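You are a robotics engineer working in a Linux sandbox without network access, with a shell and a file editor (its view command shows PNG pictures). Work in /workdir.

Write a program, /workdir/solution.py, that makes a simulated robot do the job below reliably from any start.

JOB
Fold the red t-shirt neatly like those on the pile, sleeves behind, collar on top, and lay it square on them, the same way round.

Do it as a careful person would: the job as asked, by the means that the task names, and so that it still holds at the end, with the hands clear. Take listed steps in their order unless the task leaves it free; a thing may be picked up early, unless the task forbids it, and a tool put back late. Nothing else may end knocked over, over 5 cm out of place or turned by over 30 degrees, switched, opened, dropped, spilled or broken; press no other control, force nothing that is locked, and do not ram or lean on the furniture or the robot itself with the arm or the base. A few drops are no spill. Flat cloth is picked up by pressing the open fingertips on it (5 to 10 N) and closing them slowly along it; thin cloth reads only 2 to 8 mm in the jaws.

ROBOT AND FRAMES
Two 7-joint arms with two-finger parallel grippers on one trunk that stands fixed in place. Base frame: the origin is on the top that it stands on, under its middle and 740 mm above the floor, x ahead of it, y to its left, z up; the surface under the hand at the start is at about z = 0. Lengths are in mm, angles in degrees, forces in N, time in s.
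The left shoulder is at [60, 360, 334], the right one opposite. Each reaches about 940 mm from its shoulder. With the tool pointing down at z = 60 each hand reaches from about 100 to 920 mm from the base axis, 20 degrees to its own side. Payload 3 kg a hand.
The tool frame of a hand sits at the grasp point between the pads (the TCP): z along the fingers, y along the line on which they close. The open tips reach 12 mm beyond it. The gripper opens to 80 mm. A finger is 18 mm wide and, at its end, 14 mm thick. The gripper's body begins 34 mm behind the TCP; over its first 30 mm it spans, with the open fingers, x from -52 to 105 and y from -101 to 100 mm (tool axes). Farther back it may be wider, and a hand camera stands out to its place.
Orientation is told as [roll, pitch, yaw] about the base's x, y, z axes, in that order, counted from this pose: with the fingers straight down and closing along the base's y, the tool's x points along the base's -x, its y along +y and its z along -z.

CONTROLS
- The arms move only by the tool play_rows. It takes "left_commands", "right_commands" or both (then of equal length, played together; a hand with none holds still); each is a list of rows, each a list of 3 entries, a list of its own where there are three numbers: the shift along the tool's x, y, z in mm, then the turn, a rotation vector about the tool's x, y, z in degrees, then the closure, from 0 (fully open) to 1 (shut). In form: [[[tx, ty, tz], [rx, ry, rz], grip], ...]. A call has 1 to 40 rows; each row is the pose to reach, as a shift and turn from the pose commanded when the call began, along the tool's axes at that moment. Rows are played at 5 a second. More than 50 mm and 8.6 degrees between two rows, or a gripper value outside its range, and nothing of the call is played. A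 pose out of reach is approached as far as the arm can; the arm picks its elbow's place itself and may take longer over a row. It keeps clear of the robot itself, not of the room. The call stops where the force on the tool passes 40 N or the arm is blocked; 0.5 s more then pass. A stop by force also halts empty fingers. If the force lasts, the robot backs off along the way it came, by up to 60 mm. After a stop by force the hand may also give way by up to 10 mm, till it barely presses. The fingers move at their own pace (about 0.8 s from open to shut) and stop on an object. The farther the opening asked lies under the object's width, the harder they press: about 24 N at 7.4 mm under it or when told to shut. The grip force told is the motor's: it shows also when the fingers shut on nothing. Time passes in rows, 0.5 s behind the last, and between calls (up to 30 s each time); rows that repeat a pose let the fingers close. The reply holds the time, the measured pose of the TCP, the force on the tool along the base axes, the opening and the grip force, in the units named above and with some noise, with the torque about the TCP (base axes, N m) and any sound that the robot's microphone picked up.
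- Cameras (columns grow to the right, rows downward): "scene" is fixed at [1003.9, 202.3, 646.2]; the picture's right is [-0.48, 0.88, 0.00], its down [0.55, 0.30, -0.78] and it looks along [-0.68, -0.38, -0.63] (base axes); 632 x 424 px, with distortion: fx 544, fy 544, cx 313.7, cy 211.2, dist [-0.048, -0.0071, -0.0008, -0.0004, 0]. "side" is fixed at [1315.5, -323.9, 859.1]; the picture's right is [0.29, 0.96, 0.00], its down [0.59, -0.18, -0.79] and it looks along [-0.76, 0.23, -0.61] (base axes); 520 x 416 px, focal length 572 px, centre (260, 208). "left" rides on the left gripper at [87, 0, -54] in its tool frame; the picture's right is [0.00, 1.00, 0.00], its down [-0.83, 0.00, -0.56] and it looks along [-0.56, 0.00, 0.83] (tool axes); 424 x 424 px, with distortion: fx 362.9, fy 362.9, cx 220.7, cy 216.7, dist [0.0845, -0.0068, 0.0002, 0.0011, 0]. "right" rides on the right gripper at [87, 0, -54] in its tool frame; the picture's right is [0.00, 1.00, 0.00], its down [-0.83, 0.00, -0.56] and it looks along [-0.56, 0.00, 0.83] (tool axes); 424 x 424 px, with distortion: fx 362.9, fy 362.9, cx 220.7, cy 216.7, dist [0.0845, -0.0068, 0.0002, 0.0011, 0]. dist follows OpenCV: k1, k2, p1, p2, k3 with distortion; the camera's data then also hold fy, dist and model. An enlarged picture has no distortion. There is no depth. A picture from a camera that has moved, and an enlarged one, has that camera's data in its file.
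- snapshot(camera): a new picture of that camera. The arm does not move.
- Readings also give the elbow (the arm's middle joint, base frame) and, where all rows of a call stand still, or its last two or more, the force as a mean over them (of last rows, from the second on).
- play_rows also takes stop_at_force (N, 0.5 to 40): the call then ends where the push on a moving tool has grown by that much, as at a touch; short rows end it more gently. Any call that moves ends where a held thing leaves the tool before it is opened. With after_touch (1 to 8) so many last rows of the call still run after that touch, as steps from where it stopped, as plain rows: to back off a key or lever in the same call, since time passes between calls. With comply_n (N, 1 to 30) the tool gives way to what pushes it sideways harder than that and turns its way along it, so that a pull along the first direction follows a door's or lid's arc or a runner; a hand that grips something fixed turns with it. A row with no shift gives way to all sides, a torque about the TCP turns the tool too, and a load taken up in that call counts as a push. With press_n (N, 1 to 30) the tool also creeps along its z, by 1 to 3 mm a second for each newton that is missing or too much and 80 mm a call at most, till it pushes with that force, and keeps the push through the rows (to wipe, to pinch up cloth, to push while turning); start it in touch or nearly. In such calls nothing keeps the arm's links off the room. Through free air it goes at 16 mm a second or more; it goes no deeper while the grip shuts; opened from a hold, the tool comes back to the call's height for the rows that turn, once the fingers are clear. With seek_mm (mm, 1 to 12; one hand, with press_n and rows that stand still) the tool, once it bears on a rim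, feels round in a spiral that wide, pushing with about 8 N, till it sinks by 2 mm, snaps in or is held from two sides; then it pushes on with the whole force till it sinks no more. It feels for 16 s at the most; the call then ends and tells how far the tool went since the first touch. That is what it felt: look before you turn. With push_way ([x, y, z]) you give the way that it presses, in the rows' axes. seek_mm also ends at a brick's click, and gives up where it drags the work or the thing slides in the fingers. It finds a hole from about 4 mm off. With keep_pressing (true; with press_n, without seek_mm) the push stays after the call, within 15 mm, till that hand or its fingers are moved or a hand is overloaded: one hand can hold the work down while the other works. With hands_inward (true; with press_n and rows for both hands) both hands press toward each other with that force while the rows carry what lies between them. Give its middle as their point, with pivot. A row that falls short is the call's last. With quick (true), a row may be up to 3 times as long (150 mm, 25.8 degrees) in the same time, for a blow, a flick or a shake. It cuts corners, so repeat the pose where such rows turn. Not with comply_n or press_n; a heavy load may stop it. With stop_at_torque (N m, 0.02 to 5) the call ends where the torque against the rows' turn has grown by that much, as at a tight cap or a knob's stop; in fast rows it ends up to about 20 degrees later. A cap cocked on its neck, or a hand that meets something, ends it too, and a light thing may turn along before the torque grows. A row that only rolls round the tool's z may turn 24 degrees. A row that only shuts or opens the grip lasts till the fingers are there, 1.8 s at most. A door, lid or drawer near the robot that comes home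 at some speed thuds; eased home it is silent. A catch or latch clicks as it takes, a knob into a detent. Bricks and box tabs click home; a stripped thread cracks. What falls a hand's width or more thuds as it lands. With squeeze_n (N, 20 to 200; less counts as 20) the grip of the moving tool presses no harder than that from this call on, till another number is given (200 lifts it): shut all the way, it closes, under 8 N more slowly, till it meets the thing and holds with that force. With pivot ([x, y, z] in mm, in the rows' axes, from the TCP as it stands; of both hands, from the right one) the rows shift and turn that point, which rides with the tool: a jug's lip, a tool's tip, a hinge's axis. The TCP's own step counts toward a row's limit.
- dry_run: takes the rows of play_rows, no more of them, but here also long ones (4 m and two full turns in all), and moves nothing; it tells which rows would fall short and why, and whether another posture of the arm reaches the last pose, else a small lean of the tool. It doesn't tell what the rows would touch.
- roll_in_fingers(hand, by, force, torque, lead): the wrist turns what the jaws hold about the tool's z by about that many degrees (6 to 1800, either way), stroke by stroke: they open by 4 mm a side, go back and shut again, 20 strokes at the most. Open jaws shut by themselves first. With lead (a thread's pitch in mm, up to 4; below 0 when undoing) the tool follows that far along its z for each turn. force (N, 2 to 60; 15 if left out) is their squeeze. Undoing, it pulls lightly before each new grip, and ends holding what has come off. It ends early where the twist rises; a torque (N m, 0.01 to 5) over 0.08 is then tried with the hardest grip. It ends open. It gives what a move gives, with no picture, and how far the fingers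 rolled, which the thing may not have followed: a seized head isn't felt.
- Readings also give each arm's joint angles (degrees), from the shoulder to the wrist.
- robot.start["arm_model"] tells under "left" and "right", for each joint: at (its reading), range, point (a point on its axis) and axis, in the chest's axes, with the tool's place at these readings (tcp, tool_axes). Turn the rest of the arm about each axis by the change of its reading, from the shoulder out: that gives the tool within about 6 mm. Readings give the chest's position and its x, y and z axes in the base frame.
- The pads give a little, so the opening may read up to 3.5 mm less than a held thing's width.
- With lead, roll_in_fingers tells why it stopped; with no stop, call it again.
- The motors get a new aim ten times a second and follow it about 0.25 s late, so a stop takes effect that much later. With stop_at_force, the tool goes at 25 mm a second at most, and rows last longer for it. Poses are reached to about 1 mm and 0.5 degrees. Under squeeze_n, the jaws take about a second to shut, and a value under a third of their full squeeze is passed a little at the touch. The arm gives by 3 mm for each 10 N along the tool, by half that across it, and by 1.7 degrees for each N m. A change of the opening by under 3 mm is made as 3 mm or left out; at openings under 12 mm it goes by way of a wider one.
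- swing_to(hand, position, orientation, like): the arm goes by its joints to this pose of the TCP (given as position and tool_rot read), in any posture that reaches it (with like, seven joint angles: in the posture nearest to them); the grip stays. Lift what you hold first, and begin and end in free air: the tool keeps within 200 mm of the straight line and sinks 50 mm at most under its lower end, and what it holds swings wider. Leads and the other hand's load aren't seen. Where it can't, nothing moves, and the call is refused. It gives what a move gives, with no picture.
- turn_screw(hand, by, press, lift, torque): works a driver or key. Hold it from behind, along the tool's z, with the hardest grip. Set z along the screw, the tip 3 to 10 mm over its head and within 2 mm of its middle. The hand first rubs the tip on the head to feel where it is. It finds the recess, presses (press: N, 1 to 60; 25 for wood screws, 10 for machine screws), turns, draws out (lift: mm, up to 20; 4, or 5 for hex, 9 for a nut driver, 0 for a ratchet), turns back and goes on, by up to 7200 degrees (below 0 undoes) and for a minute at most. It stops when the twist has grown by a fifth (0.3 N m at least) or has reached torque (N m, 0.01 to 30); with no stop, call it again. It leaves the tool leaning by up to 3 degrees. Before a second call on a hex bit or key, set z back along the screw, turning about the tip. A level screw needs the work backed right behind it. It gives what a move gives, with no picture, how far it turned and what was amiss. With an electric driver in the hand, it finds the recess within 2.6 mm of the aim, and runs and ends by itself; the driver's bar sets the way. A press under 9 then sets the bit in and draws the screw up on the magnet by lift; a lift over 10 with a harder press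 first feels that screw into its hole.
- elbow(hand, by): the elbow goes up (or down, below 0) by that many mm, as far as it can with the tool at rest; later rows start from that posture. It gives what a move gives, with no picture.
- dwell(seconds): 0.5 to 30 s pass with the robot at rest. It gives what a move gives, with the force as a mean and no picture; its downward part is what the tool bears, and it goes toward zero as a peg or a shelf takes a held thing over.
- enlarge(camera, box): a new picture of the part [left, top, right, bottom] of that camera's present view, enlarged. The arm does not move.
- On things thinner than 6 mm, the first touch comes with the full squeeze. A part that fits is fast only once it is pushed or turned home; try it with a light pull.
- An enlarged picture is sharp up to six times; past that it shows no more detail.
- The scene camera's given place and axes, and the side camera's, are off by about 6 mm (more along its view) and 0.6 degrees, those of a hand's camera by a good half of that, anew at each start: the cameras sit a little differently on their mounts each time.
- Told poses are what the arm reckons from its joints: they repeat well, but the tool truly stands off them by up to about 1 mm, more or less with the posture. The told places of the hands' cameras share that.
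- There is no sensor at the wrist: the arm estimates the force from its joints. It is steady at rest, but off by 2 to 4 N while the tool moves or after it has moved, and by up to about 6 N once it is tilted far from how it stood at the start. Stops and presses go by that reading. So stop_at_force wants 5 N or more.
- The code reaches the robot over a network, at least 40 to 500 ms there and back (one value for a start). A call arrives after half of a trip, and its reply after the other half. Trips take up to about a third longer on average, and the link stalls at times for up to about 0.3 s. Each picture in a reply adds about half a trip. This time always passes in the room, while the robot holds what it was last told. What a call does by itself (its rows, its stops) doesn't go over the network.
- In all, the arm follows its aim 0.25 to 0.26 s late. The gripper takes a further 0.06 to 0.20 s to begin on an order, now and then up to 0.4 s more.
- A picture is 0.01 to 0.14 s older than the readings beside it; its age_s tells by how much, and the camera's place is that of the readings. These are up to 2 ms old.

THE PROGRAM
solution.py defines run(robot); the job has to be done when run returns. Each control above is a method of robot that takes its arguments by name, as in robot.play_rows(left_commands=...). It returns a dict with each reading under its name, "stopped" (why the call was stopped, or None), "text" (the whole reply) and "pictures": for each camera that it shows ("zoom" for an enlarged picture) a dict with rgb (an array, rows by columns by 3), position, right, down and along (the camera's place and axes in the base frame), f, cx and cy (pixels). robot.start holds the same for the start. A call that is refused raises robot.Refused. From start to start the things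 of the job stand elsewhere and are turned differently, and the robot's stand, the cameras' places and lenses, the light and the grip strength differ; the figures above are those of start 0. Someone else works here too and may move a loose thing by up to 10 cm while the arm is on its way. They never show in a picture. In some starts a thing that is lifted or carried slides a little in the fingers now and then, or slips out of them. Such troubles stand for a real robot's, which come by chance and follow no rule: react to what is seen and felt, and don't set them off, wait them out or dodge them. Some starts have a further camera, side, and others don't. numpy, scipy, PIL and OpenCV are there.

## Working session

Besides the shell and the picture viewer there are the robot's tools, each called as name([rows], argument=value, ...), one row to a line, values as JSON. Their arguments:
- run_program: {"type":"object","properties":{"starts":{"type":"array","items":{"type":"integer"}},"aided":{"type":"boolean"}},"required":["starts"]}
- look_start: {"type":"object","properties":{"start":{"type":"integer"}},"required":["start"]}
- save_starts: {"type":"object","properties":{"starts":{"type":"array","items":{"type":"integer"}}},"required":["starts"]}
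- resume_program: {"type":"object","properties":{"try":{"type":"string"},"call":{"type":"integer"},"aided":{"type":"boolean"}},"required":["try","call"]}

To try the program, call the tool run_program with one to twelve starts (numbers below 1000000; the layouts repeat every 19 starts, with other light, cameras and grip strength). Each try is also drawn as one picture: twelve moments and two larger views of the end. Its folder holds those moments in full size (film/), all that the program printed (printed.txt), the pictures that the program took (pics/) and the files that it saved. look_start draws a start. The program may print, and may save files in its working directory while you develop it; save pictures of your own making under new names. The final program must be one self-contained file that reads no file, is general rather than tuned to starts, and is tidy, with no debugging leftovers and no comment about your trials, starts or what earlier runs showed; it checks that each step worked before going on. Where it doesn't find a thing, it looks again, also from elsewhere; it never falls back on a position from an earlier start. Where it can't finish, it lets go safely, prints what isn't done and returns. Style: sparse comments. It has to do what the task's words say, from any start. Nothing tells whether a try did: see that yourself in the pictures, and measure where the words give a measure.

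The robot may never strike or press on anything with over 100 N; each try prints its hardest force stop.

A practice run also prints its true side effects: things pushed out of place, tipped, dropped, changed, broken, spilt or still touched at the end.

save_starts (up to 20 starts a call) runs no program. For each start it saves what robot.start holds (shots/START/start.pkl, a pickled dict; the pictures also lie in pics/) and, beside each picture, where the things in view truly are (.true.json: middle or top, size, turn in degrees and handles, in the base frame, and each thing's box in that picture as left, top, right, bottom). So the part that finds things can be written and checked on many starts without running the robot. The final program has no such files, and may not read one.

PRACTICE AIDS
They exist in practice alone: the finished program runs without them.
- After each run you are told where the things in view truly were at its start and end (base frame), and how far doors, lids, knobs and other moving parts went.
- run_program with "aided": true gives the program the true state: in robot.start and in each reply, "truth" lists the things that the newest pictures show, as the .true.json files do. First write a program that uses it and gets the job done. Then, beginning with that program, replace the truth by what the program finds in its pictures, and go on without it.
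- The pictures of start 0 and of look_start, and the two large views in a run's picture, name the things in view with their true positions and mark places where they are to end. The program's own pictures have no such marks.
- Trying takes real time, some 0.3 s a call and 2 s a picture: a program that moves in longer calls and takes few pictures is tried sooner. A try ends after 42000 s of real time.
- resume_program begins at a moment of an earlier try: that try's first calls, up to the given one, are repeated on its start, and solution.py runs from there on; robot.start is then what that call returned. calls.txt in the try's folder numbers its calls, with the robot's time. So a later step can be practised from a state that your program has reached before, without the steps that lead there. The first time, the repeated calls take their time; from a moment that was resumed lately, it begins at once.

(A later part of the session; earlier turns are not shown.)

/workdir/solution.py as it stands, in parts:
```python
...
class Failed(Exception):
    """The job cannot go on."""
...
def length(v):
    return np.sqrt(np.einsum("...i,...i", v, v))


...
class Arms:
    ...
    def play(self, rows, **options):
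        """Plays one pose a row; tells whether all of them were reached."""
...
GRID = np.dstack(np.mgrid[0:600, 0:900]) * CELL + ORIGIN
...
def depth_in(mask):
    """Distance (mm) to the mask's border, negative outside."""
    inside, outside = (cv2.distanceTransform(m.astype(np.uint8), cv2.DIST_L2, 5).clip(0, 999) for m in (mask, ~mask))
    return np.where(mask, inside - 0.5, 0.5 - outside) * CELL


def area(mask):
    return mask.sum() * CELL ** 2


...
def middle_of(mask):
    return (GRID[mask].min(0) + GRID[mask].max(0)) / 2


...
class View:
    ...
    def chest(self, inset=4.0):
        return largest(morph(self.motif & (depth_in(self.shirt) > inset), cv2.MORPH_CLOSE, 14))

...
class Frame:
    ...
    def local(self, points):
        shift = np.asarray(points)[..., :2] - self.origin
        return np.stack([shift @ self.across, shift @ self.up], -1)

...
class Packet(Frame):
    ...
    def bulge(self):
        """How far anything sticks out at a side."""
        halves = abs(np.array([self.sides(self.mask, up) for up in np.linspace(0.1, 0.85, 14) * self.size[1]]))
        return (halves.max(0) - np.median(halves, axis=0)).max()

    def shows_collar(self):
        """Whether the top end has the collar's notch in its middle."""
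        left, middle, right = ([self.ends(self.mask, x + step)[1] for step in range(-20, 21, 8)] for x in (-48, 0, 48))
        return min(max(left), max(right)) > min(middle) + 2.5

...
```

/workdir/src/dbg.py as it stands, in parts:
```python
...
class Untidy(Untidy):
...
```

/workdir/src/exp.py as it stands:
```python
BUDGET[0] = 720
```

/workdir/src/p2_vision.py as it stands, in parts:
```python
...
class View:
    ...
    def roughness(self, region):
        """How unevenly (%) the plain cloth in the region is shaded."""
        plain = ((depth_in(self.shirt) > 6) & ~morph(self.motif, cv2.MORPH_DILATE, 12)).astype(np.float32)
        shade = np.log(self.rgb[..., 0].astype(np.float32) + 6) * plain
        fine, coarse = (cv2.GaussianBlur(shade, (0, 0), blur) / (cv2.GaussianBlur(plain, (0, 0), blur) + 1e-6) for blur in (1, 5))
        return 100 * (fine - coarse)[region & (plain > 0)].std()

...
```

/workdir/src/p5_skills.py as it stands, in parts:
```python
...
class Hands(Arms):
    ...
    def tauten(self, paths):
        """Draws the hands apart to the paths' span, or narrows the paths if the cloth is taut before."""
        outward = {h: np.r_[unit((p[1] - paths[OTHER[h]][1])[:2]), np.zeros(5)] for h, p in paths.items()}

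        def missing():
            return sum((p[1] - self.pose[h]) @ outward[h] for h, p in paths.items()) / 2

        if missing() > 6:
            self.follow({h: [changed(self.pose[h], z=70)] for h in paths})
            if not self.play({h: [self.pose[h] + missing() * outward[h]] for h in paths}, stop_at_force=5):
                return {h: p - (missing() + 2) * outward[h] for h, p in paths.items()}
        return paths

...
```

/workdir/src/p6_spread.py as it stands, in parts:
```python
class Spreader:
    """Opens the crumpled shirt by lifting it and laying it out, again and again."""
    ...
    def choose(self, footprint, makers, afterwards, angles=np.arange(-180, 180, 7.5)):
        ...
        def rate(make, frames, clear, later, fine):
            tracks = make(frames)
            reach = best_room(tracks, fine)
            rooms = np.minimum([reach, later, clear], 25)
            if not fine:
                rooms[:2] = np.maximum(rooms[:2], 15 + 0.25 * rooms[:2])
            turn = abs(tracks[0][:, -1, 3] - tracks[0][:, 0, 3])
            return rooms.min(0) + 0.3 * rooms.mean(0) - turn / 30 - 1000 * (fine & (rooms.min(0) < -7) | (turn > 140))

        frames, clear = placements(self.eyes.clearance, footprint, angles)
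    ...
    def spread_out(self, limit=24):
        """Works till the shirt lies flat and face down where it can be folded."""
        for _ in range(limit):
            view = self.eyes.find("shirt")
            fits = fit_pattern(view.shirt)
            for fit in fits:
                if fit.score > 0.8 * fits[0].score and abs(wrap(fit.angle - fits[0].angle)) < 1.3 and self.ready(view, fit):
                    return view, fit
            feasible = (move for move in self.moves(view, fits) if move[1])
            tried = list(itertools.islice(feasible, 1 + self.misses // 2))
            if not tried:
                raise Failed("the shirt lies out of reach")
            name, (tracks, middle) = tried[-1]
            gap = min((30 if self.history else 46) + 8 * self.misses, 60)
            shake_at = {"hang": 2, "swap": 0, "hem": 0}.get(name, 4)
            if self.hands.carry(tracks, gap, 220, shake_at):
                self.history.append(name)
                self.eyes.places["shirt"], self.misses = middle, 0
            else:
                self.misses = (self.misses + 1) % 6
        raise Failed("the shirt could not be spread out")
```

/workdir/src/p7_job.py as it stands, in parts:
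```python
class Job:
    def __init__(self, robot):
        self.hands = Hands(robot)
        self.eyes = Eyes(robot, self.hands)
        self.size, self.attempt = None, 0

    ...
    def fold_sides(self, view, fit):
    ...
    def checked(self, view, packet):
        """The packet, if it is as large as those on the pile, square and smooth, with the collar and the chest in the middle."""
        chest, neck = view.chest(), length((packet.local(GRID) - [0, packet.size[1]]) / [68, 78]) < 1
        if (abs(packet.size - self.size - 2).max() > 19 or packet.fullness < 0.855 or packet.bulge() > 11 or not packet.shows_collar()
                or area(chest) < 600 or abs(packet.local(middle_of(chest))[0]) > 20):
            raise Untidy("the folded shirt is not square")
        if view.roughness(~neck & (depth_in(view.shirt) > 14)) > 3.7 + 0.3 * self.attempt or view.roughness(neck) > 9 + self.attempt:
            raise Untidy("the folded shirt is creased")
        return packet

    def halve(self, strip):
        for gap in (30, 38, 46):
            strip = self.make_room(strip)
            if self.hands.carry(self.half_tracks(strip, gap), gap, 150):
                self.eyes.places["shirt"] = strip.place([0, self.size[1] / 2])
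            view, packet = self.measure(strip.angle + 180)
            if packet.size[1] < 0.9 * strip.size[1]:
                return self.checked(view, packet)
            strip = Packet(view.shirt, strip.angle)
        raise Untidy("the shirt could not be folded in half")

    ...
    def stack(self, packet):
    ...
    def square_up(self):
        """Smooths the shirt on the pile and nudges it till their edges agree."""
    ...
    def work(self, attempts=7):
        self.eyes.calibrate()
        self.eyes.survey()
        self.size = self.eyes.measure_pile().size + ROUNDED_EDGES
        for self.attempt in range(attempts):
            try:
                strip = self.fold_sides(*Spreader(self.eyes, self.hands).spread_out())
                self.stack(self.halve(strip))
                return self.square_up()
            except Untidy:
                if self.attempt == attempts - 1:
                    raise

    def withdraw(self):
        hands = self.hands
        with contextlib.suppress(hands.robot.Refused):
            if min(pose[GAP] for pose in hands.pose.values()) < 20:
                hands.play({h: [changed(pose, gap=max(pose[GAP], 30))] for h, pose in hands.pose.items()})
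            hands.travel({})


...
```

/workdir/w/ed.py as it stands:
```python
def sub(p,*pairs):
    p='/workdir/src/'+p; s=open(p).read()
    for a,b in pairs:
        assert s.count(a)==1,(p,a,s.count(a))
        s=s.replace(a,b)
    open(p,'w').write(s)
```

```bash
cd /workdir; grep -c "refused" runs/02[5-9]_*/log.txt | grep -v ":0"; grep -h "refused" runs/02[5-9]_*/log.txt | cut -c1-150 | sort | uniq -c | sort -rn | head -5
cat > /tmp/e.py <<'E'
exec(open('/workdir/w/ed.py').read())
sub('p6_spread.py',
('''            return rooms.min(0) + 0.3 * rooms.mean(0) - turn / 30 - 1000 * (fine & (rooms.min(0) < -7) | (turn > 140))
''','''            barred = fine & ((reach < -3) | (rooms.min(0) < -7)) | (turn > 140)
            return rooms.min(0) + 0.3 * rooms.mean(0) - turn / 30 - 1000 * barred
'''),
('raise Failed("the shirt lies out of reach")','raise Untidy("the shirt lies out of reach")'),
('raise Failed("the shirt could not be spread out")','raise Untidy("the shirt could not be spread out")'))
sub('p5_skills.py',
('''            if not self.play({h: [self.pose[h] + missing() * outward[h]] for h in paths}, stop_at_force=5):''',
 '''            if not self.play({h: self.pose[h] + np.outer([0.5, 1], missing() * outward[h]) for h in paths}, stop_at_force=5):'''))
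s=open('/workdir/src/p7_job.py').read()
a,b=s.index('        chest, neck ='),s.index('    def halve(')
s=s[:a]+'''        chest, neck = view.chest(), length((packet.local(GRID) - [0, packet.size[1]]) / [68, 78]) < 1
        if abs(packet.size - self.size - 2).max() > 19 or packet.fullness < 0.86 or packet.bulge() > 9 + self.lenience:
            raise Untidy("the folded shirt is not square")
        if not packet.shows_collar() or area(chest) < 600 or abs(packet.local(middle_of(chest))[0]) > 20:
            raise Untidy("the collar does not show in the middle")
        if view.roughness(~neck & (depth_in(view.shirt) > 14)) > 3.7 + self.lenience or view.roughness(neck) > 9 + self.lenience:
            raise Untidy("the folded shirt is creased")
        return packet

'''+s[b:]
a,b=s.index('        for self.attempt in'),s.index('    def withdraw(')
s=s[:a]+'''        for attempt in range(attempts):
            self.lenience = attempt / 3
            try:
                strip = self.fold_sides(*Spreader(self.eyes, self.hands).spread_out())
                self.stack(self.halve(strip))
                return self.square_up()
            except Untidy:
                if attempt == attempts - 1:
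                    raise

'''+s[b:]
s=s.replace('self.size, self.attempt = None, 0','self.size, self.lenience = None, 0.0')
open('/workdir/src/p7_job.py','w').write(s)
E
python /tmp/e.py; cat src/p*.py src/dbg.py src/exp.py > solution.py; cd /tmp/m && timeout 400 python /workdir/w/mock.py 0 2>&1 | cut -c1-170 | tail -32
```

```text
runs/025_start75/log.txt:1
runs/025_start86/log.txt:2
runs/027_start124/log.txt:3
      6  !! refused swing_to it found no way there; nothing moved
>> carry hang 25 {'l': [[396, -200, 14, 16, 0], [478, -234, 21, 15, 0]]}
== look 7 shirt call36 t75
>> carry ends 20 {'l': [[392, 92, 14, -84, 0], [610, 232, 21, -82, 0]], 'r': [[432, -310, 14, 96, 6], [663, -169, 21, 98, 0]]}
== look 8 shirt call46 t99
>> carry corners 26 {'r': [[532, -192, 14, 113, 0], [290, -155, 21, 112, 13]], 'l': [[430, 52, 14, -67, 0], [189, 90, 21, -67, 11]]}
== look 9 shirt call56 t124
   lay  0 0 True 2s
>> carry hem 19 {'r': [[220, -80, 14, 58, 5], [240, -124, 21, 74, 12]], 'l': [[366, 158, 14, -119, 6], [317, 145, 21, -106, 8]]}
== look 10 shirt call64 t146
== look 11 shirt call66 t148
   side 1 [244, 0] 0 [[-158, 158], [-160, 160], [-208, 208], [-248, 248], [-170, 170]]
>> carry fold_sides 30 {'l': [[270, -151, 14, 0, 0], [270, -45, 24, 0, 0]], 'r': [[581, -230, 14, 0, 0], [581, 20, 24, 0, 0]]}
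== look 12 shirt call74 t172
   side -1 [245, -1] 0 [[-157, 89], [-159, 89], [-207, 89], [-247, 89], [-170, 90]]
>> carry fold_sides 27 {'r': [[272, 149, 14, 180, 0], [272, 29, 24, 180, 0]], 'l': [[581, 228, 14, -180, 0], [582, -35, 29, -180, 0]]}
== look 13 shirt call83 t201
   strip [463, 1] 0 [180, 435] 0.977 [[-89, 89], [-89, 89], [-89, 89], [-89, 89], [-89, 89]]
>> carry halve 22 {'l': [[646, 73, 14, -90, -4], [269, 76, 33, -93, 5]], 'r': [[648, -71, 14, 90, -4], [268, -74, 33, 90, -4]]}
== look 14 shirt call91 t224
   measured [355, 1] 0 [176, 221] 0.952 bulge 0 True 2384.0 [[-87, 87], [-87, 87], [-87, 87], [-87, 87]]
== look 15 pile call95 t227
>> slide [[355, 1, 14, 0], [618, -183, 14, 90]]
== look 16 shirt call102 t243
   measured [618, -177] 90 [174, 219] 0.958 bulge 0 True 2352.0 [[-86, 86], [-86, 86], [-86, 86], [-86, 86]]
== look 17 pile call104 t245
>> carry stack 38 {'r': [[618, -280, 17, 0, 0], [618, -538, 75, 0, 0]]}
== look 18 shirt call112 t264
   measured [617, -450] 90 [176, 222] 0.96 bulge 0 True 2436.0 [[-87, 87], [-87, 87], [-87, 87], [-87, 87]]
== look 19 shirt call123 t282
   measured [618, -449] 90 [178, 220] 0.958 bulge 0 True 2392.0 [[-88, 88], [-88, 88], [-88, 88], [-88, 88]]
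DONE
 #126 travel n14 R18 t285.9 l[430, 500] z260.0 w80.0 F0 r[430, -500] z260.0 w80.0 F0 
```

```bash
cd /workdir; cat src/p*.py > solution.py; mkdir -p old/030; cp src/*.py old/030/; cp solution.py old/030/final.py; python -m pyflakes solution.py 2>&1 | head; python -c "import ast;ast.parse(open('solution.py').read())"; wc -l solution.py; grep -n "open(\|print(\|pickle" solution.py
```

```text
python3.13: No module named pyflakes
1314 solution.py
1312:        print(f"Not done: the red shirt does not lie neatly folded on the pile ({reason}).")
```

run_program(starts=[133,134,135,136,137,138,139,140,141,142,143,144])

```text
start 133: the program ran to its end; ended at 379 s after 146 calls; force stops 0; side effects: none; picture: runs/030_start133/film.png
truly, at the start (base frame, mm): small red t-shirt middle [596.0, -58.0, 22.0], its own corners (two of the hem, then the upper outer ends) [[541.0, -66.0, 3.0], [601.0, -54.0, 2.0], [610.0, -127.0, 1.0], [586.0, 64.0, 2.0]], the middle of its top edge [650.0, -38.0, 2.0], 22% lying open; yellow lead middle [395.0, -388.0, 11.0]; cable board middle [365.0, -430.0, 4.0], turned -90.0 degrees; folded blue t-shirt middle [618.0, -447.0, 31.0], turned 1.0 degrees; yellow plug middle [274.0, -367.0, 15.0], turned -90.0 degrees; red lead middle [395.0, -472.0, 11.0]; folded green t-shirt middle [615.0, -449.0, 10.0], turned -1.0 degrees; yellow plug middle [274.0, -409.0, 15.0], turned -90.0 degrees; red plug middle [274.0, -451.0, 15.0], turned -90.0 degrees; red plug middle [274.0, -493.0, 15.0], turned -90.0 degrees; green lead middle [395.0, 328.0, 11.0]
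truly, at the end (base frame, mm): small red t-shirt middle [618.0, -449.0, 54.0], its own corners (two of the hem, then the upper outer ends) [[572.0, -403.0, 55.0], [655.0, -366.0, 51.0], [657.0, -439.0, 51.0], [552.0, -442.0, 51.0]], the middle of its top edge [621.0, -330.0, 39.0], 28% lying open; red lead middle [395.0, -472.0, 11.0]; blue lead middle [395.0, 412.0, 11.0]; cable board middle [365.0, -430.0, 4.0], turned -90.0 degrees; yellow lead middle [395.0, -388.0, 11.0]; red plug middle [274.0, -493.0, 15.0], turned -90.0 degrees; lead board middle [365.0, 370.0, 4.0], turned -90.0 degrees; red plug middle [274.0, -451.0, 15.0], turned -90.0 degrees; blue plug middle [272.0, 433.0, 15.0], turned -90.0 degrees; folded blue t-shirt middle [618.0, -447.0, 31.0], turned 1.0 degrees; yellow plug middle [274.0, -409.0, 15.0], turned -90.0 degrees; green lead middle [395.0, 328.0, 11.0]; blue plug middle [272.0, 391.0, 15.0], turned -90.0 degrees; folded green t-shirt middle [615.0, -449.0, 10.0], turned -1.0 degrees; yellow plug middle [274.0, -367.0, 15.0], turned -90.0 degrees; green plug middle [274.0, 349.0, 15.0], turned -90.0 degrees

start 134: the program ran to its end; ended at 621 s after 228 calls; force stops 1, the hardest at 53 N; side effects: none; picture: runs/030_start134/film.png
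truly, at the start (base frame, mm): small red t-shirt middle [573.0, 31.0, 22.0], its own corners (two of the hem, then the upper outer ends) [[526.0, 1.0, 3.0], [576.0, 37.0, 2.0], [614.0, -26.0, 1.0], [514.0, 139.0, 2.0]], the middle of its top edge [614.0, 72.0, 2.0], 22% lying open; folded blue t-shirt middle [618.0, -347.0, 31.0], turned 1.0 degrees; folded green t-shirt middle [615.0, -349.0, 10.0], turned -1.0 degrees; yellow lead middle [395.0, -288.0, 11.0]; red lead middle [395.0, -372.0, 11.0]; cable board middle [365.0, -330.0, 4.0], turned -90.0 degrees; green lead middle [395.0, 428.0, 11.0]
truly, at the end (base frame, mm): small red t-shirt middle [615.0, -347.0, 55.0], its own corners (two of the hem, then the upper outer ends) [[579.0, -268.0, 56.0], [646.0, -263.0, 54.0], [704.0, -351.0, 57.0], [540.0, -360.0, 56.0]], the middle of its top edge [608.0, -239.0, 43.0], 27% lying open; blue lead middle [395.0, 512.0, 11.0]; green lead middle [395.0, 428.0, 11.0]; lead board middle [365.0, 470.0, 4.0], turned -90.0 degrees; red lead middle [395.0, -372.0, 11.0]; blue plug middle [272.0, 491.0, 15.0], turned -90.0 degrees; green plug middle [274.0, 449.0, 15.0], turned -90.0 degrees; green plug middle [274.0, 407.0, 15.0], turned -90.0 degrees; red plug middle [274.0, -393.0, 15.0], turned -90.0 degrees; cable board middle [365.0, -330.0, 4.0], turned -90.0 degrees; red plug middle [274.0, -351.0, 15.0], turned -90.0 degrees; yellow lead middle [395.0, -288.0, 11.0]; folded blue t-shirt middle [618.0, -347.0, 31.0], turned 1.0 degrees; folded green t-shirt middle [615.0, -349.0, 10.0], turned -1.0 degrees; yellow plug middle [274.0, -309.0, 15.0], turned -90.0 degrees; yellow plug middle [274.0, -267.0, 15.0], turned -90.0 degrees

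start 135: the program ran to its end; ended at 1250 s after 430 calls; force stops 4, the hardest at 50 N; side effects: none; picture: runs/030_start135/film.png
truly, at the start (base frame, mm): small red t-shirt middle [326.0, 18.0, 22.0], its own corners (two of the hem, then the upper outer ends) [[320.0, -37.0, 3.0], [323.0, 25.0, 2.0], [396.0, 15.0, 1.0], [204.0, 39.0, 2.0]], the middle of its top edge [319.0, 76.0, 2.0], 22% lying open; folded blue t-shirt middle [647.0, -268.0, 31.0], turned 46.0 degrees; folded green t-shirt middle [646.0, -272.0, 10.0], turned 44.0 degrees; yellow lead middle [448.0, -384.0, 11.0]; red lead middle [507.0, -443.0, 11.0]; cable board middle [456.0, -435.0, 4.0], turned -45.0 degrees; yellow plug middle [347.0, -454.0, 15.0], turned -45.0 degrees; yellow plug middle [377.0, -484.0, 15.0], turned -45.0 degrees; red plug middle [407.0, -514.0, 15.0], turned -45.0 degrees; red plug middle [436.0, -544.0, 15.0], turned -45.0 degrees
truly, at the end (base frame, mm): small red t-shirt middle [653.0, -268.0, 53.0], its own corners (two of the hem, then the upper outer ends) [[571.0, -234.0, 49.0], [625.0, -191.0, 48.0], [700.0, -207.0, 50.0], [597.0, -312.0, 51.0]], the middle of its top edge [576.0, -173.0, 39.0], 29% lying open; red plug middle [407.0, -514.0, 15.0], turned -45.0 degrees; red plug middle [436.0, -544.0, 15.0], turned -45.0 degrees; yellow plug middle [377.0, -484.0, 15.0], turned -45.0 degrees; yellow plug middle [347.0, -455.0, 15.0], turned -45.0 degrees; cable board middle [456.0, -435.0, 4.0], turned -45.0 degrees; red lead middle [507.0, -443.0, 11.0]; yellow lead middle [448.0, -384.0, 11.0]; folded blue t-shirt middle [647.0, -268.0, 31.0], turned 46.0 degrees; folded green t-shirt middle [646.0, -272.0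, 10.0], turned 44.0 degrees

start 136: the program ran to its end; ended at 343 s after 144 calls; force stops 0; side effects: none; picture: runs/030_start136/film.png
truly, at the start (base frame, mm): small red t-shirt middle [569.0, -19.0, 22.0], its own corners (two of the hem, then the upper outer ends) [[519.0, -44.0, 3.0], [573.0, -13.0, 2.0], [604.0, -80.0, 1.0], [521.0, 94.0, 2.0]], the middle of its top edge [614.0, 17.0, 2.0], 22% lying open; folded blue t-shirt middle [568.0, -447.0, 31.0], turned 1.0 degrees; green lead middle [345.0, 328.0, 11.0]; lead board middle [315.0, 370.0, 4.0], turned -90.0 degrees; blue lead middle [345.0, 412.0, 11.0]; yellow lead middle [345.0, -388.0, 11.0]; green plug middle [224.0, 307.0, 15.0], turned -90.0 degrees; red lead middle [345.0, -472.0, 11.0]; green plug middle [224.0, 349.0, 15.0], turned -90.0 degrees; cable board middle [315.0, -430.0, 4.0], turned -90.0 degrees
truly, at the end (base frame, mm): small red t-shirt middle [573.0, -453.0, 54.0], its own corners (two of the hem, then the upper outer ends) [[533.0, -364.0, 48.0], [630.0, -368.0, 51.0], [569.0, -432.0, 47.0], [615.0, -421.0, 56.0]], the middle of its top edge [577.0, -340.0, 45.0], 28% lying open; red lead middle [345.0, -472.0, 11.0]; folded blue t-shirt middle [568.0, -447.0, 31.0], turned 1.0 degrees; blue lead middle [345.0, 412.0, 11.0]; yellow lead middle [345.0, -388.0, 11.0]; folded green t-shirt middle [565.0, -449.0, 10.0], turned -1.0 degrees; cable board middle [315.0, -430.0, 4.0], turned -90.0 degrees; lead board middle [315.0, 370.0, 4.0], turned -90.0 degrees; green lead middle [345.0, 328.0, 11.0]; red plug middle [224.0, -493.0, 15.0], turned -90.0 degrees; red plug middle [224.0, -451.0, 15.0], turned -90.0 degrees; blue plug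 middle [222.0, 433.0, 15.0], turned -90.0 degrees; yellow plug middle [224.0, -409.0, 15.0], turned -90.0 degrees; blue plug middle [222.0, 391.0, 15.0], turned -90.0 degrees; yellow plug middle [224.0, -367.0, 15.0], turned -90.0 degrees; green plug middle [224.0, 349.0, 15.0], turned -90.0 degrees

start 137: the program ran to its end; ended at 351 s after 134 calls; force stops 0; side effects: none; picture: runs/030_start137/film.png
truly, at the start (base frame, mm): small red t-shirt middle [557.0, -6.0, 22.0], its own corners (two of the hem, then the upper outer ends) [[502.0, -11.0, 3.0], [563.0, -2.0, 2.0], [567.0, -76.0, 1.0], [555.0, 117.0, 2.0]], the middle of its top edge [612.0, 11.0, 2.0], 22% lying open; folded blue t-shirt middle [618.0, -397.0, 31.0], turned 1.0 degrees; green lead middle [395.0, 378.0, 11.0]; folded green t-shirt middle [615.0, -399.0, 10.0], turned -1.0 degrees; yellow lead middle [395.0, -338.0, 11.0]; blue lead middle [395.0, 462.0, 11.0]; lead board middle [365.0, 420.0, 4.0], turned -90.0 degrees; red lead middle [395.0, -422.0, 11.0]; cable board middle [365.0, -380.0, 4.0], turned -90.0 degrees; yellow plug middle [274.0, -317.0, 15.0], turned -90.0 degrees; green plug middle [274.0, 357.0, 15.0], turned -90.0 degrees; yellow plug middle [274.0, -359.0, 15.0], turned -90.0 degrees; green plug middle [274.0, 399.0, 15.0], turned -90.0 degrees
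truly, at the end (base frame, mm): small red t-shirt middle [618.0, -398.0, 54.0], its own corners (two of the hem, then the upper outer ends) [[587.0, -299.0, 53.0], [676.0, -336.0, 53.0], [672.0, -402.0, 54.0], [539.0, -404.0, 52.0]], the middle of its top edge [623.0, -289.0, 48.0], 26% lying open; blue lead middle [395.0, 462.0, 11.0]; red lead middle [395.0, -422.0, 11.0]; lead board middle [365.0, 420.0, 4.0], turned -90.0 degrees; green lead middle [395.0, 378.0, 11.0]; cable board middle [365.0, -380.0, 4.0], turned -90.0 degrees; blue plug middle [272.0, 483.0, 15.0], turned -90.0 degrees; red plug middle [274.0, -443.0, 15.0], turned -90.0 degrees; blue plug middle [272.0, 441.0, 15.0], turned -90.0 degrees; yellow lead middle [395.0, -338.0, 11.0]; red plug middle [274.0, -401.0, 15.0], turned -90.0 degrees; green plug middle [274.0, 399.0, 15.0], turned -90.0 degrees; folded blue t-shirt middle [618.0, -397.0, 31.0], turned 1.0 degrees; yellow plug middle [274.0, -359.0, 15.0], turned -90.0 degrees; folded green t-shirt middle [615.0, -399.0, 10.0], turned -1.0 degrees; green plug middle [274.0, 357.0, 15.0], turned -90.0 degrees

start 138: the program ran to its end; ended at 708 s after 290 calls; force stops 3, the hardest at 74 N; side effects: none; picture: runs/030_start138/film.png
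truly, at the start (base frame, mm): small red t-shirt middle [584.0, 42.0, 22.0], its own corners (two of the hem, then the upper outer ends) [[534.0, 18.0, 3.0], [588.0, 48.0, 2.0], [617.0, -20.0, 1.0], [538.0, 156.0, 2.0]], the middle of its top edge [629.0, 77.0, 2.0], 22% lying open; green lead middle [345.0, 378.0, 11.0]; folded blue t-shirt middle [568.0, -397.0, 31.0], turned 1.0 degrees; folded green t-shirt middle [565.0, -399.0, 10.0], turned -1.0 degrees; lead board middle [315.0, 420.0, 4.0], turned -90.0 degrees; blue lead middle [345.0, 462.0, 11.0]; yellow lead middle [345.0, -338.0, 11.0]; green plug middle [224.0, 357.0, 15.0], turned -90.0 degrees; green plug middle [224.0, 399.0, 15.0], turned -90.0 degrees
truly, at the end (base frame, mm): small red t-shirt middle [568.0, -403.0, 54.0], its own corners (two of the hem, then the upper outer ends) [[567.0, -323.0, 46.0], [599.0, -364.0, 56.0], [595.0, -387.0, 49.0], [597.0, -360.0, 63.0]], the middle of its top edge [567.0, -283.0, 43.0], 28% lying open; blue lead middle [345.0, 462.0, 11.0]; red lead middle [345.0, -422.0, 11.0]; folded blue t-shirt middle [568.0, -397.0, 31.0], turned 1.0 degrees; green lead middle [345.0, 378.0, 11.0]; lead board middle [315.0, 420.0, 4.0], turned -90.0 degrees; folded green t-shirt middle [565.0, -399.0, 10.0], turned -1.0 degrees; cable board middle [315.0, -380.0, 4.0], turned -90.0 degrees; yellow lead middle [345.0, -338.0, 11.0]; blue plug middle [222.0, 483.0, 15.0], turned -90.0 degrees; red plug middle [224.0, -443.0, 15.0], turned -90.0 degrees; blue plug middle [222.0, 441.0, 15.0], turned -90.0 degrees; red plug middle [224.0, -401.0, 15.0], turned -90.0 degrees; green plug middle [224.0, 399.0, 15.0], turned -90.0 degrees; yellow plug middle [224.0,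 -359.0, 15.0], turned -90.0 degrees; green plug middle [224.0, 357.0, 15.0], turned -90.0 degrees

start 139: the program ran to its end; ended at 484 s after 185 calls; force stops 2, the hardest at 62 N; side effects: none; picture: runs/030_start139/film.png
truly, at the start (base frame, mm): small red t-shirt middle [547.0, -208.0, 22.0], its own corners (two of the hem, then the upper outer ends) [[501.0, -239.0, 3.0], [550.0, -202.0, 2.0], [590.0, -264.0, 1.0], [485.0, -102.0, 2.0]], the middle of its top edge [587.0, -166.0, 2.0], 22% lying open; green lead middle [345.0, 228.0, 11.0]; folded blue t-shirt middle [568.0, -547.0, 31.0], turned 1.0 degrees; yellow lead middle [345.0, -488.0, 11.0]; folded green t-shirt middle [565.0, -549.0, 10.0], turned -1.0 degrees; red lead middle [345.0, -572.0, 11.0]; blue lead middle [345.0, 312.0, 11.0]; lead board middle [315.0, 270.0, 4.0], turned -90.0 degrees; cable board middle [315.0, -530.0, 4.0], turned -90.0 degrees; yellow plug middle [224.0, -467.0, 15.0], turned -90.0 degrees; yellow plug middle [224.0, -509.0, 15.0], turned -90.0 degrees; green plug middle [224.0, 207.0, 15.0], turned -90.0 degrees; red plug middle [224.0, -551.0, 15.0], turned -90.0 degrees; green plug middle [224.0, 249.0, 15.0], turned -90.0 degrees; red plug middle [224.0, -593.0, 15.0], turned -90.0 degrees; blue plug middle [222.0, 291.0, 15.0], turned -90.0 degrees
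truly, at the end (base frame, mm): small red t-shirt middle [575.0, -551.0, 54.0], its own corners (two of the hem, then the upper outer ends) [[532.0, -463.0, 46.0], [594.0, -477.0, 52.0], [636.0, -573.0, 50.0], [582.0, -531.0, 46.0]], the middle of its top edge [583.0, -439.0, 43.0], 27% lying open; yellow lead middle [345.0, -488.0, 11.0]; folded blue t-shirt middle [568.0, -547.0, 31.0], turned 1.0 degrees; red lead middle [345.0, -572.0, 11.0]; cable board middle [315.0, -530.0, 4.0], turned -90.0 degrees; folded green t-shirt middle [565.0, -549.0, 10.0], turned -1.0 degrees; yellow plug middle [224.0, -509.0, 15.0], turned -90.0 degrees; yellow plug middle [224.0, -467.0, 15.0], turned -90.0 degrees; blue lead middle [345.0, 312.0, 11.0]; red plug middle [224.0, -551.0, 15.0], turned -90.0 degrees; red plug middle [224.0, -593.0, 15.0], turned -90.0 degrees; blue plug middle [222.0, 333.0, 15.0], turned -90.0 degrees; lead board middle [315.0, 270.0, 4.0], turned -90.0 degrees; green lead middle [345.0, 228.0, 11.0]; blue plug middle [222.0, 291.0, 15.0], turned -90.0 degrees; green plug middle [224.0, 249.0, 15.0], turned -90.0 degrees

start 140: the program ran to its end; ended at 657 s after 248 calls; force stops 1, the hardest at 52 N; side effects: none; picture: runs/030_start140/film.png
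truly, at the start (base frame, mm): small red t-shirt middle [585.0, -89.0, 22.0], its own corners (two of the hem, then the upper outer ends) [[531.0, -102.0, 3.0], [590.0, -84.0, 2.0], [605.0, -156.0, 1.0], [564.0, 32.0, 2.0]], the middle of its top edge [636.0, -64.0, 2.0], 22% lying open; yellow lead middle [395.0, -488.0, 11.0]; green lead middle [395.0, 228.0, 11.0]; yellow plug middle [274.0, -467.0, 15.0], turned -90.0 degrees; cable board middle [365.0, -530.0, 4.0], turned -90.0 degrees; blue lead middle [395.0, 312.0, 11.0]; lead board middle [365.0, 270.0, 4.0], turned -90.0 degrees; yellow plug middle [274.0, -509.0, 15.0], turned -90.0 degrees; red lead middle [395.0, -572.0, 11.0]; folded blue t-shirt middle [621.0, -550.0, 31.0], turned 3.0 degrees; red plug middle [274.0, -551.0, 15.0], turned -90.0 degrees; folded green t-shirt middle [617.0, -551.0, 10.0], turned 0.0 degrees
truly, at the end (base frame, mm): small red t-shirt middle [622.0, -557.0, 54.0], its own corners (two of the hem, then the upper outer ends) [[579.0, -473.0, 48.0], [662.0, -480.0, 53.0], [676.0, -548.0, 51.0], [556.0, -570.0, 52.0]], the middle of its top edge [624.0, -440.0, 43.0], 28% lying open; yellow lead middle [395.0, -488.0, 11.0]; red lead middle [395.0, -572.0, 11.0]; cable board middle [365.0, -530.0, 4.0], turned -90.0 degrees; yellow plug middle [274.0, -509.0, 15.0], turned -90.0 degrees; yellow plug middle [274.0, -467.0, 15.0], turned -90.0 degrees; red plug middle [274.0, -551.0, 15.0], turned -90.0 degrees; folded blue t-shirt middle [621.0, -550.0, 31.0], turned 3.0 degrees; red plug middle [274.0, -593.0, 15.0], turned -90.0 degrees; blue lead middle [395.0, 312.0, 11.0]; folded green t-shirt middle [617.0, -551.0, 10.0], turned 0.0 degrees; blue plug middle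 [272.0, 333.0, 15.0], turned -90.0 degrees; lead board middle [365.0, 270.0, 4.0], turned -90.0 degrees; blue plug middle [272.0, 291.0, 15.0], turned -90.0 degrees; green lead middle [395.0, 228.0, 11.0]; green plug middle [274.0, 249.0, 15.0], turned -90.0 degrees

start 141: the program ran to its end; ended at 395 s after 158 calls; force stops 0; side effects: none; picture: runs/030_start141/film.png
truly, at the start (base frame, mm): small red t-shirt middle [547.0, -95.0, 22.0], its own corners (two of the hem, then the upper outer ends) [[494.0, -114.0, 3.0], [551.0, -90.0, 2.0], [573.0, -160.0, 1.0], [514.0, 23.0, 2.0]], the middle of its top edge [596.0, -65.0, 2.0], 22% lying open; folded blue t-shirt middle [619.0, -556.0, 31.0], turned 1.0 degrees; folded green t-shirt middle [616.0, -558.0, 10.0], turned -1.0 degrees; green lead middle [395.0, 228.0, 11.0]; yellow lead middle [395.0, -488.0, 11.0]; lead board middle [365.0, 270.0, 4.0], turned -90.0 degrees; red lead middle [395.0, -572.0, 11.0]; blue lead middle [395.0, 312.0, 11.0]; cable board middle [365.0, -530.0, 4.0], turned -90.0 degrees; green plug middle [274.0, 207.0, 15.0], turned -90.0 degrees; green plug middle [274.0, 249.0, 15.0], turned -90.0 degrees; yellow plug middle [274.0, -467.0, 15.0], turned -90.0 degrees; yellow plug middle [274.0, -509.0, 15.0], turned -90.0 degrees; blue plug middle [272.0, 291.0, 15.0], turned -90.0 degrees; red plug middle [274.0, -551.0, 15.0], turned -90.0 degrees
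truly, at the end (base frame, mm): small red t-shirt middle [626.0, -560.0, 54.0], its own corners (two of the hem, then the upper outer ends) [[583.0, -470.0, 50.0], [667.0, -481.0, 55.0], [680.0, -556.0, 54.0], [601.0, -558.0, 50.0]], the middle of its top edge [632.0, -451.0, 43.0], 27% lying open; yellow lead middle [395.0, -488.0, 11.0]; red lead middle [395.0, -572.0, 11.0]; cable board middle [365.0, -530.0, 4.0], turned -90.0 degrees; yellow plug middle [274.0, -509.0, 15.0], turned -90.0 degrees; yellow plug middle [274.0, -467.0, 15.0], turned -90.0 degrees; red plug middle [274.0, -551.0, 15.0], turned -90.0 degrees; folded blue t-shirt middle [619.0, -557.0, 31.0], turned 1.0 degrees; red plug middle [274.0, -593.0, 15.0], turned -90.0 degrees; blue lead middle [395.0, 312.0, 11.0]; folded green t-shirt middle [616.0, -558.0, 10.0], turned -1.0 degrees; blue plug middle [272.0, 333.0, 15.0], turned -90.0 degrees; lead board middle [365.0, 270.0, 4.0], turned -90.0 degrees; blue plug middle [272.0, 291.0, 15.0], turned -90.0 degrees; green lead middle [395.0, 228.0, 11.0]; green plug middle [274.0, 249.0, 15.0], turned -90.0 degrees

start 142: the program ran to its end; ended at 559 s after 203 calls; force stops 0; side effects: none; picture: runs/030_start142/film.png
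truly, at the start (base frame, mm): small red t-shirt middle [582.0, -169.0, 22.0], its own corners (two of the hem, then the upper outer ends) [[533.0, -195.0, 3.0], [586.0, -163.0, 2.0], [618.0, -230.0, 1.0], [533.0, -56.0, 2.0]], the middle of its top edge [626.0, -132.0, 2.0], 22% lying open; green lead middle [395.0, 228.0, 11.0]; yellow lead middle [395.0, -488.0, 11.0]; folded blue t-shirt middle [621.0, -555.0, 31.0], turned 0.0 degrees; lead board middle [365.0, 270.0, 4.0], turned -90.0 degrees; cable board middle [365.0, -530.0, 4.0], turned -90.0 degrees; blue lead middle [395.0, 312.0, 11.0]; yellow plug middle [274.0, -467.0, 15.0], turned -90.0 degrees; red lead middle [395.0, -572.0, 11.0]; folded green t-shirt middle [618.0, -557.0, 10.0], turned -3.0 degrees; green plug middle [274.0, 207.0, 15.0], turned -90.0 degrees; yellow plug middle [274.0, -509.0, 15.0], turned -90.0 degrees; green plug middle [274.0, 249.0, 15.0], turned -90.0 degrees; red plug middle [274.0, -551.0, 15.0], turned -90.0 degrees; blue plug middle [272.0, 291.0, 15.0], turned -90.0 degrees
truly, at the end (base frame, mm): small red t-shirt middle [618.0, -559.0, 54.0], its own corners (two of the hem, then the upper outer ends) [[578.0, -463.0, 56.0], [649.0, -472.0, 51.0], [670.0, -545.0, 51.0], [540.0, -577.0, 52.0]], the middle of its top edge [620.0, -445.0, 46.0], 26% lying open; yellow lead middle [395.0, -488.0, 11.0]; red lead middle [395.0, -572.0, 11.0]; cable board middle [365.0, -530.0, 4.0], turned -90.0 degrees; yellow plug middle [274.0, -509.0, 15.0], turned -90.0 degrees; yellow plug middle [274.0, -467.0, 15.0], turned -90.0 degrees; red plug middle [274.0, -551.0, 15.0], turned -90.0 degrees; folded blue t-shirt middle [621.0, -555.0, 31.0], turned 0.0 degrees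; red plug middle [274.0, -593.0, 15.0], turned -90.0 degrees; blue lead middle [395.0, 312.0, 11.0]; folded green t-shirt middle [618.0, -557.0, 10.0], turned -3.0 degrees; blue plug middle [272.0, 333.0, 15.0], turned -90.0 degrees; lead board middle [365.0, 270.0, 4.0], turned -90.0 degrees; blue plug middle [272.0, 291.0, 15.0], turned -90.0 degrees; green lead middle [395.0, 228.0, 11.0]; green plug middle [274.0, 249.0, 15.0], turned -90.0 degrees

start 143: the program ran to its end; ended at 343 s after 150 calls; force stops 2, the hardest at 57 N; side effects: none; picture: runs/030_start143/film.png
truly, at the start (base frame, mm): small red t-shirt middle [337.0, 8.0, 22.0], its own corners (two of the hem, then the upper outer ends) [[335.0, -47.0, 3.0], [333.0, 15.0, 2.0], [407.0, 11.0, 1.0], [214.0, 20.0, 2.0]], the middle of its top edge [325.0, 65.0, 2.0], 22% lying open; folded blue t-shirt middle [659.0, -278.0, 31.0], turned 47.0 degrees; folded green t-shirt middle [658.0, -282.0, 10.0], turned 44.0 degrees; yellow lead middle [448.0, -384.0, 11.0]; red lead middle [507.0, -443.0, 11.0]
truly, at the end (base frame, mm): small red t-shirt middle [664.0, -282.0, 54.0], its own corners (two of the hem, then the upper outer ends) [[557.0, -270.0, 51.0], [633.0, -207.0, 50.0], [695.0, -253.0, 50.0], [652.0, -262.0, 60.0]], the middle of its top edge [603.0, -192.0, 43.0], 26% lying open; red plug middle [407.0, -514.0, 15.0], turned -45.0 degrees; red plug middle [437.0, -543.0, 15.0], turned -45.0 degrees; yellow plug middle [377.0, -484.0, 15.0], turned -45.0 degrees; yellow plug middle [348.0, -454.0, 15.0], turned -45.0 degrees; cable board middle [456.0, -435.0, 4.0], turned -45.0 degrees; red lead middle [507.0, -443.0, 11.0]; yellow lead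 middle [448.0, -384.0, 11.0]; folded blue t-shirt middle [659.0, -278.0, 31.0], turned 47.0 degrees; folded green t-shirt middle [658.0, -282.0, 10.0], turned 44.0 degrees

start 144: the program ran to its end; ended at 359 s after 132 calls; force stops 0; side effects: none; picture: runs/030_start144/film.png
truly, at the start (base frame, mm): small red t-shirt middle [576.0, -29.0, 22.0], its own corners (two of the hem, then the upper outer ends) [[529.0, -58.0, 3.0], [579.0, -23.0, 2.0], [616.0, -86.0, 1.0], [518.0, 80.0, 2.0]], the middle of its top edge [617.0, 12.0, 2.0], 22% lying open; folded blue t-shirt middle [618.0, -397.0, 31.0], turned 1.0 degrees; green lead middle [395.0, 378.0, 11.0]; folded green t-shirt middle [615.0, -399.0, 10.0], turned -1.0 degrees; yellow lead middle [395.0, -338.0, 11.0]; lead board middle [365.0, 420.0, 4.0], turned -90.0 degrees; blue lead middle [395.0, 462.0, 11.0]; green plug middle [274.0, 357.0, 15.0], turned -90.0 degrees; red lead middle [395.0, -422.0, 11.0]; cable board middle [365.0, -380.0, 4.0], turned -90.0 degrees; green plug middle [274.0, 399.0, 15.0], turned -90.0 degrees; blue plug middle [272.0, 441.0, 15.0], turned -90.0 degrees; yellow plug middle [274.0, -317.0, 15.0], turned -90.0 degrees
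truly, at the end (base frame, mm): small red t-shirt middle [619.0, -402.0, 55.0], its own corners (two of the hem, then the upper outer ends) [[582.0, -323.0, 58.0], [669.0, -326.0, 57.0], [685.0, -402.0, 54.0], [531.0, -415.0, 49.0]], the middle of its top edge [628.0, -294.0, 45.0], 27% lying open; blue lead middle [395.0, 462.0, 11.0]; red lead middle [395.0, -422.0, 11.0]; lead board middle [365.0, 420.0, 4.0], turned -90.0 degrees; green lead middle [395.0, 378.0, 11.0]; cable board middle [365.0, -380.0, 4.0], turned -90.0 degrees; blue plug middle [272.0, 483.0, 15.0], turned -90.0 degrees; red plug middle [274.0, -443.0, 15.0], turned -90.0 degrees; blue plug middle [272.0, 441.0, 15.0], turned -90.0 degrees; yellow lead middle [395.0, -338.0, 11.0]; red plug middle [274.0, -401.0, 15.0], turned -90.0 degrees; green plug middle [274.0, 399.0, 15.0], turned -90.0 degrees; folded blue t-shirt middle [618.0, -397.0, 31.0], turned 1.0 degrees; yellow plug middle [274.0, -359.0, 15.0], turned -90.0 degrees; folded green t-shirt middle [615.0, -399.0, 10.0], turned -1.0 degrees; green plug middle [274.0, 357.0, 15.0], turned -90.0 degrees
```

```bash
cd /workdir
ls runs/030_start133 runs/030_start133/film; ls runs/030_start133/pics | tr '\n' ' '; cat runs/030_start133/pics/$(ls runs/030_start133/pics | grep json | tail -1); cat runs/030_start133/printed.txt | head
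```

```text
runs/030_start133:
calls.txt
film
film.png
pics
printed.txt
solution.py

runs/030_start133/film:
00_0s.png
01_19s.png
02_45s.png
03_68s.png
04_85s.png
05_105s.png
06_139s.png
07_179s.png
08_225s.png
09_270s.png
10_337s.png
11_379s.png
000_left.json 000_left.png 000_right.json 000_right.png 000_scene.json 000_scene.png 000_side.json 000_side.png 003_left.json 003_left.png 004_right.json 004_right.png 007_left.json 007_left.png 008_right.json 008_right.png 010_left.json 010_left.png 013_right.json 013_right.png 015_right.json 015_right.png 018_right.json 018_right.png 020_right.json 020_right.png 034_left.json 034_left.png 049_left.json 049_left.png 068_right.json 068_right.png 082_right.json 082_right.png 084_right.json 084_right.png 095_right.json 095_right.png 098_right.json 098_right.png 112_left.json 112_left.png 125_right.json 125_right.png 137_left.json 137_left.png 140_right.json 140_right.png 154_right.json 154_right.png 156_right.json 156_right.png 165_right.json 165_right.png 180_right.json 180_right.png {"position": [621.6, -404.9, 478.4], "right": [-1.0, -0.0011, 0.0023], "down": [-0.0011, 0.9999, 0.0106], "along": [-0.0024, 0.0106, -0.9999], "f": 362.9, "cx": 220.7, "cy": 216.7, "fy": 362.9, "dist": [0.0845, -0.0068, 0.0002, 0.0011, 0], "model": "radial", "age_s": 0.07}
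```

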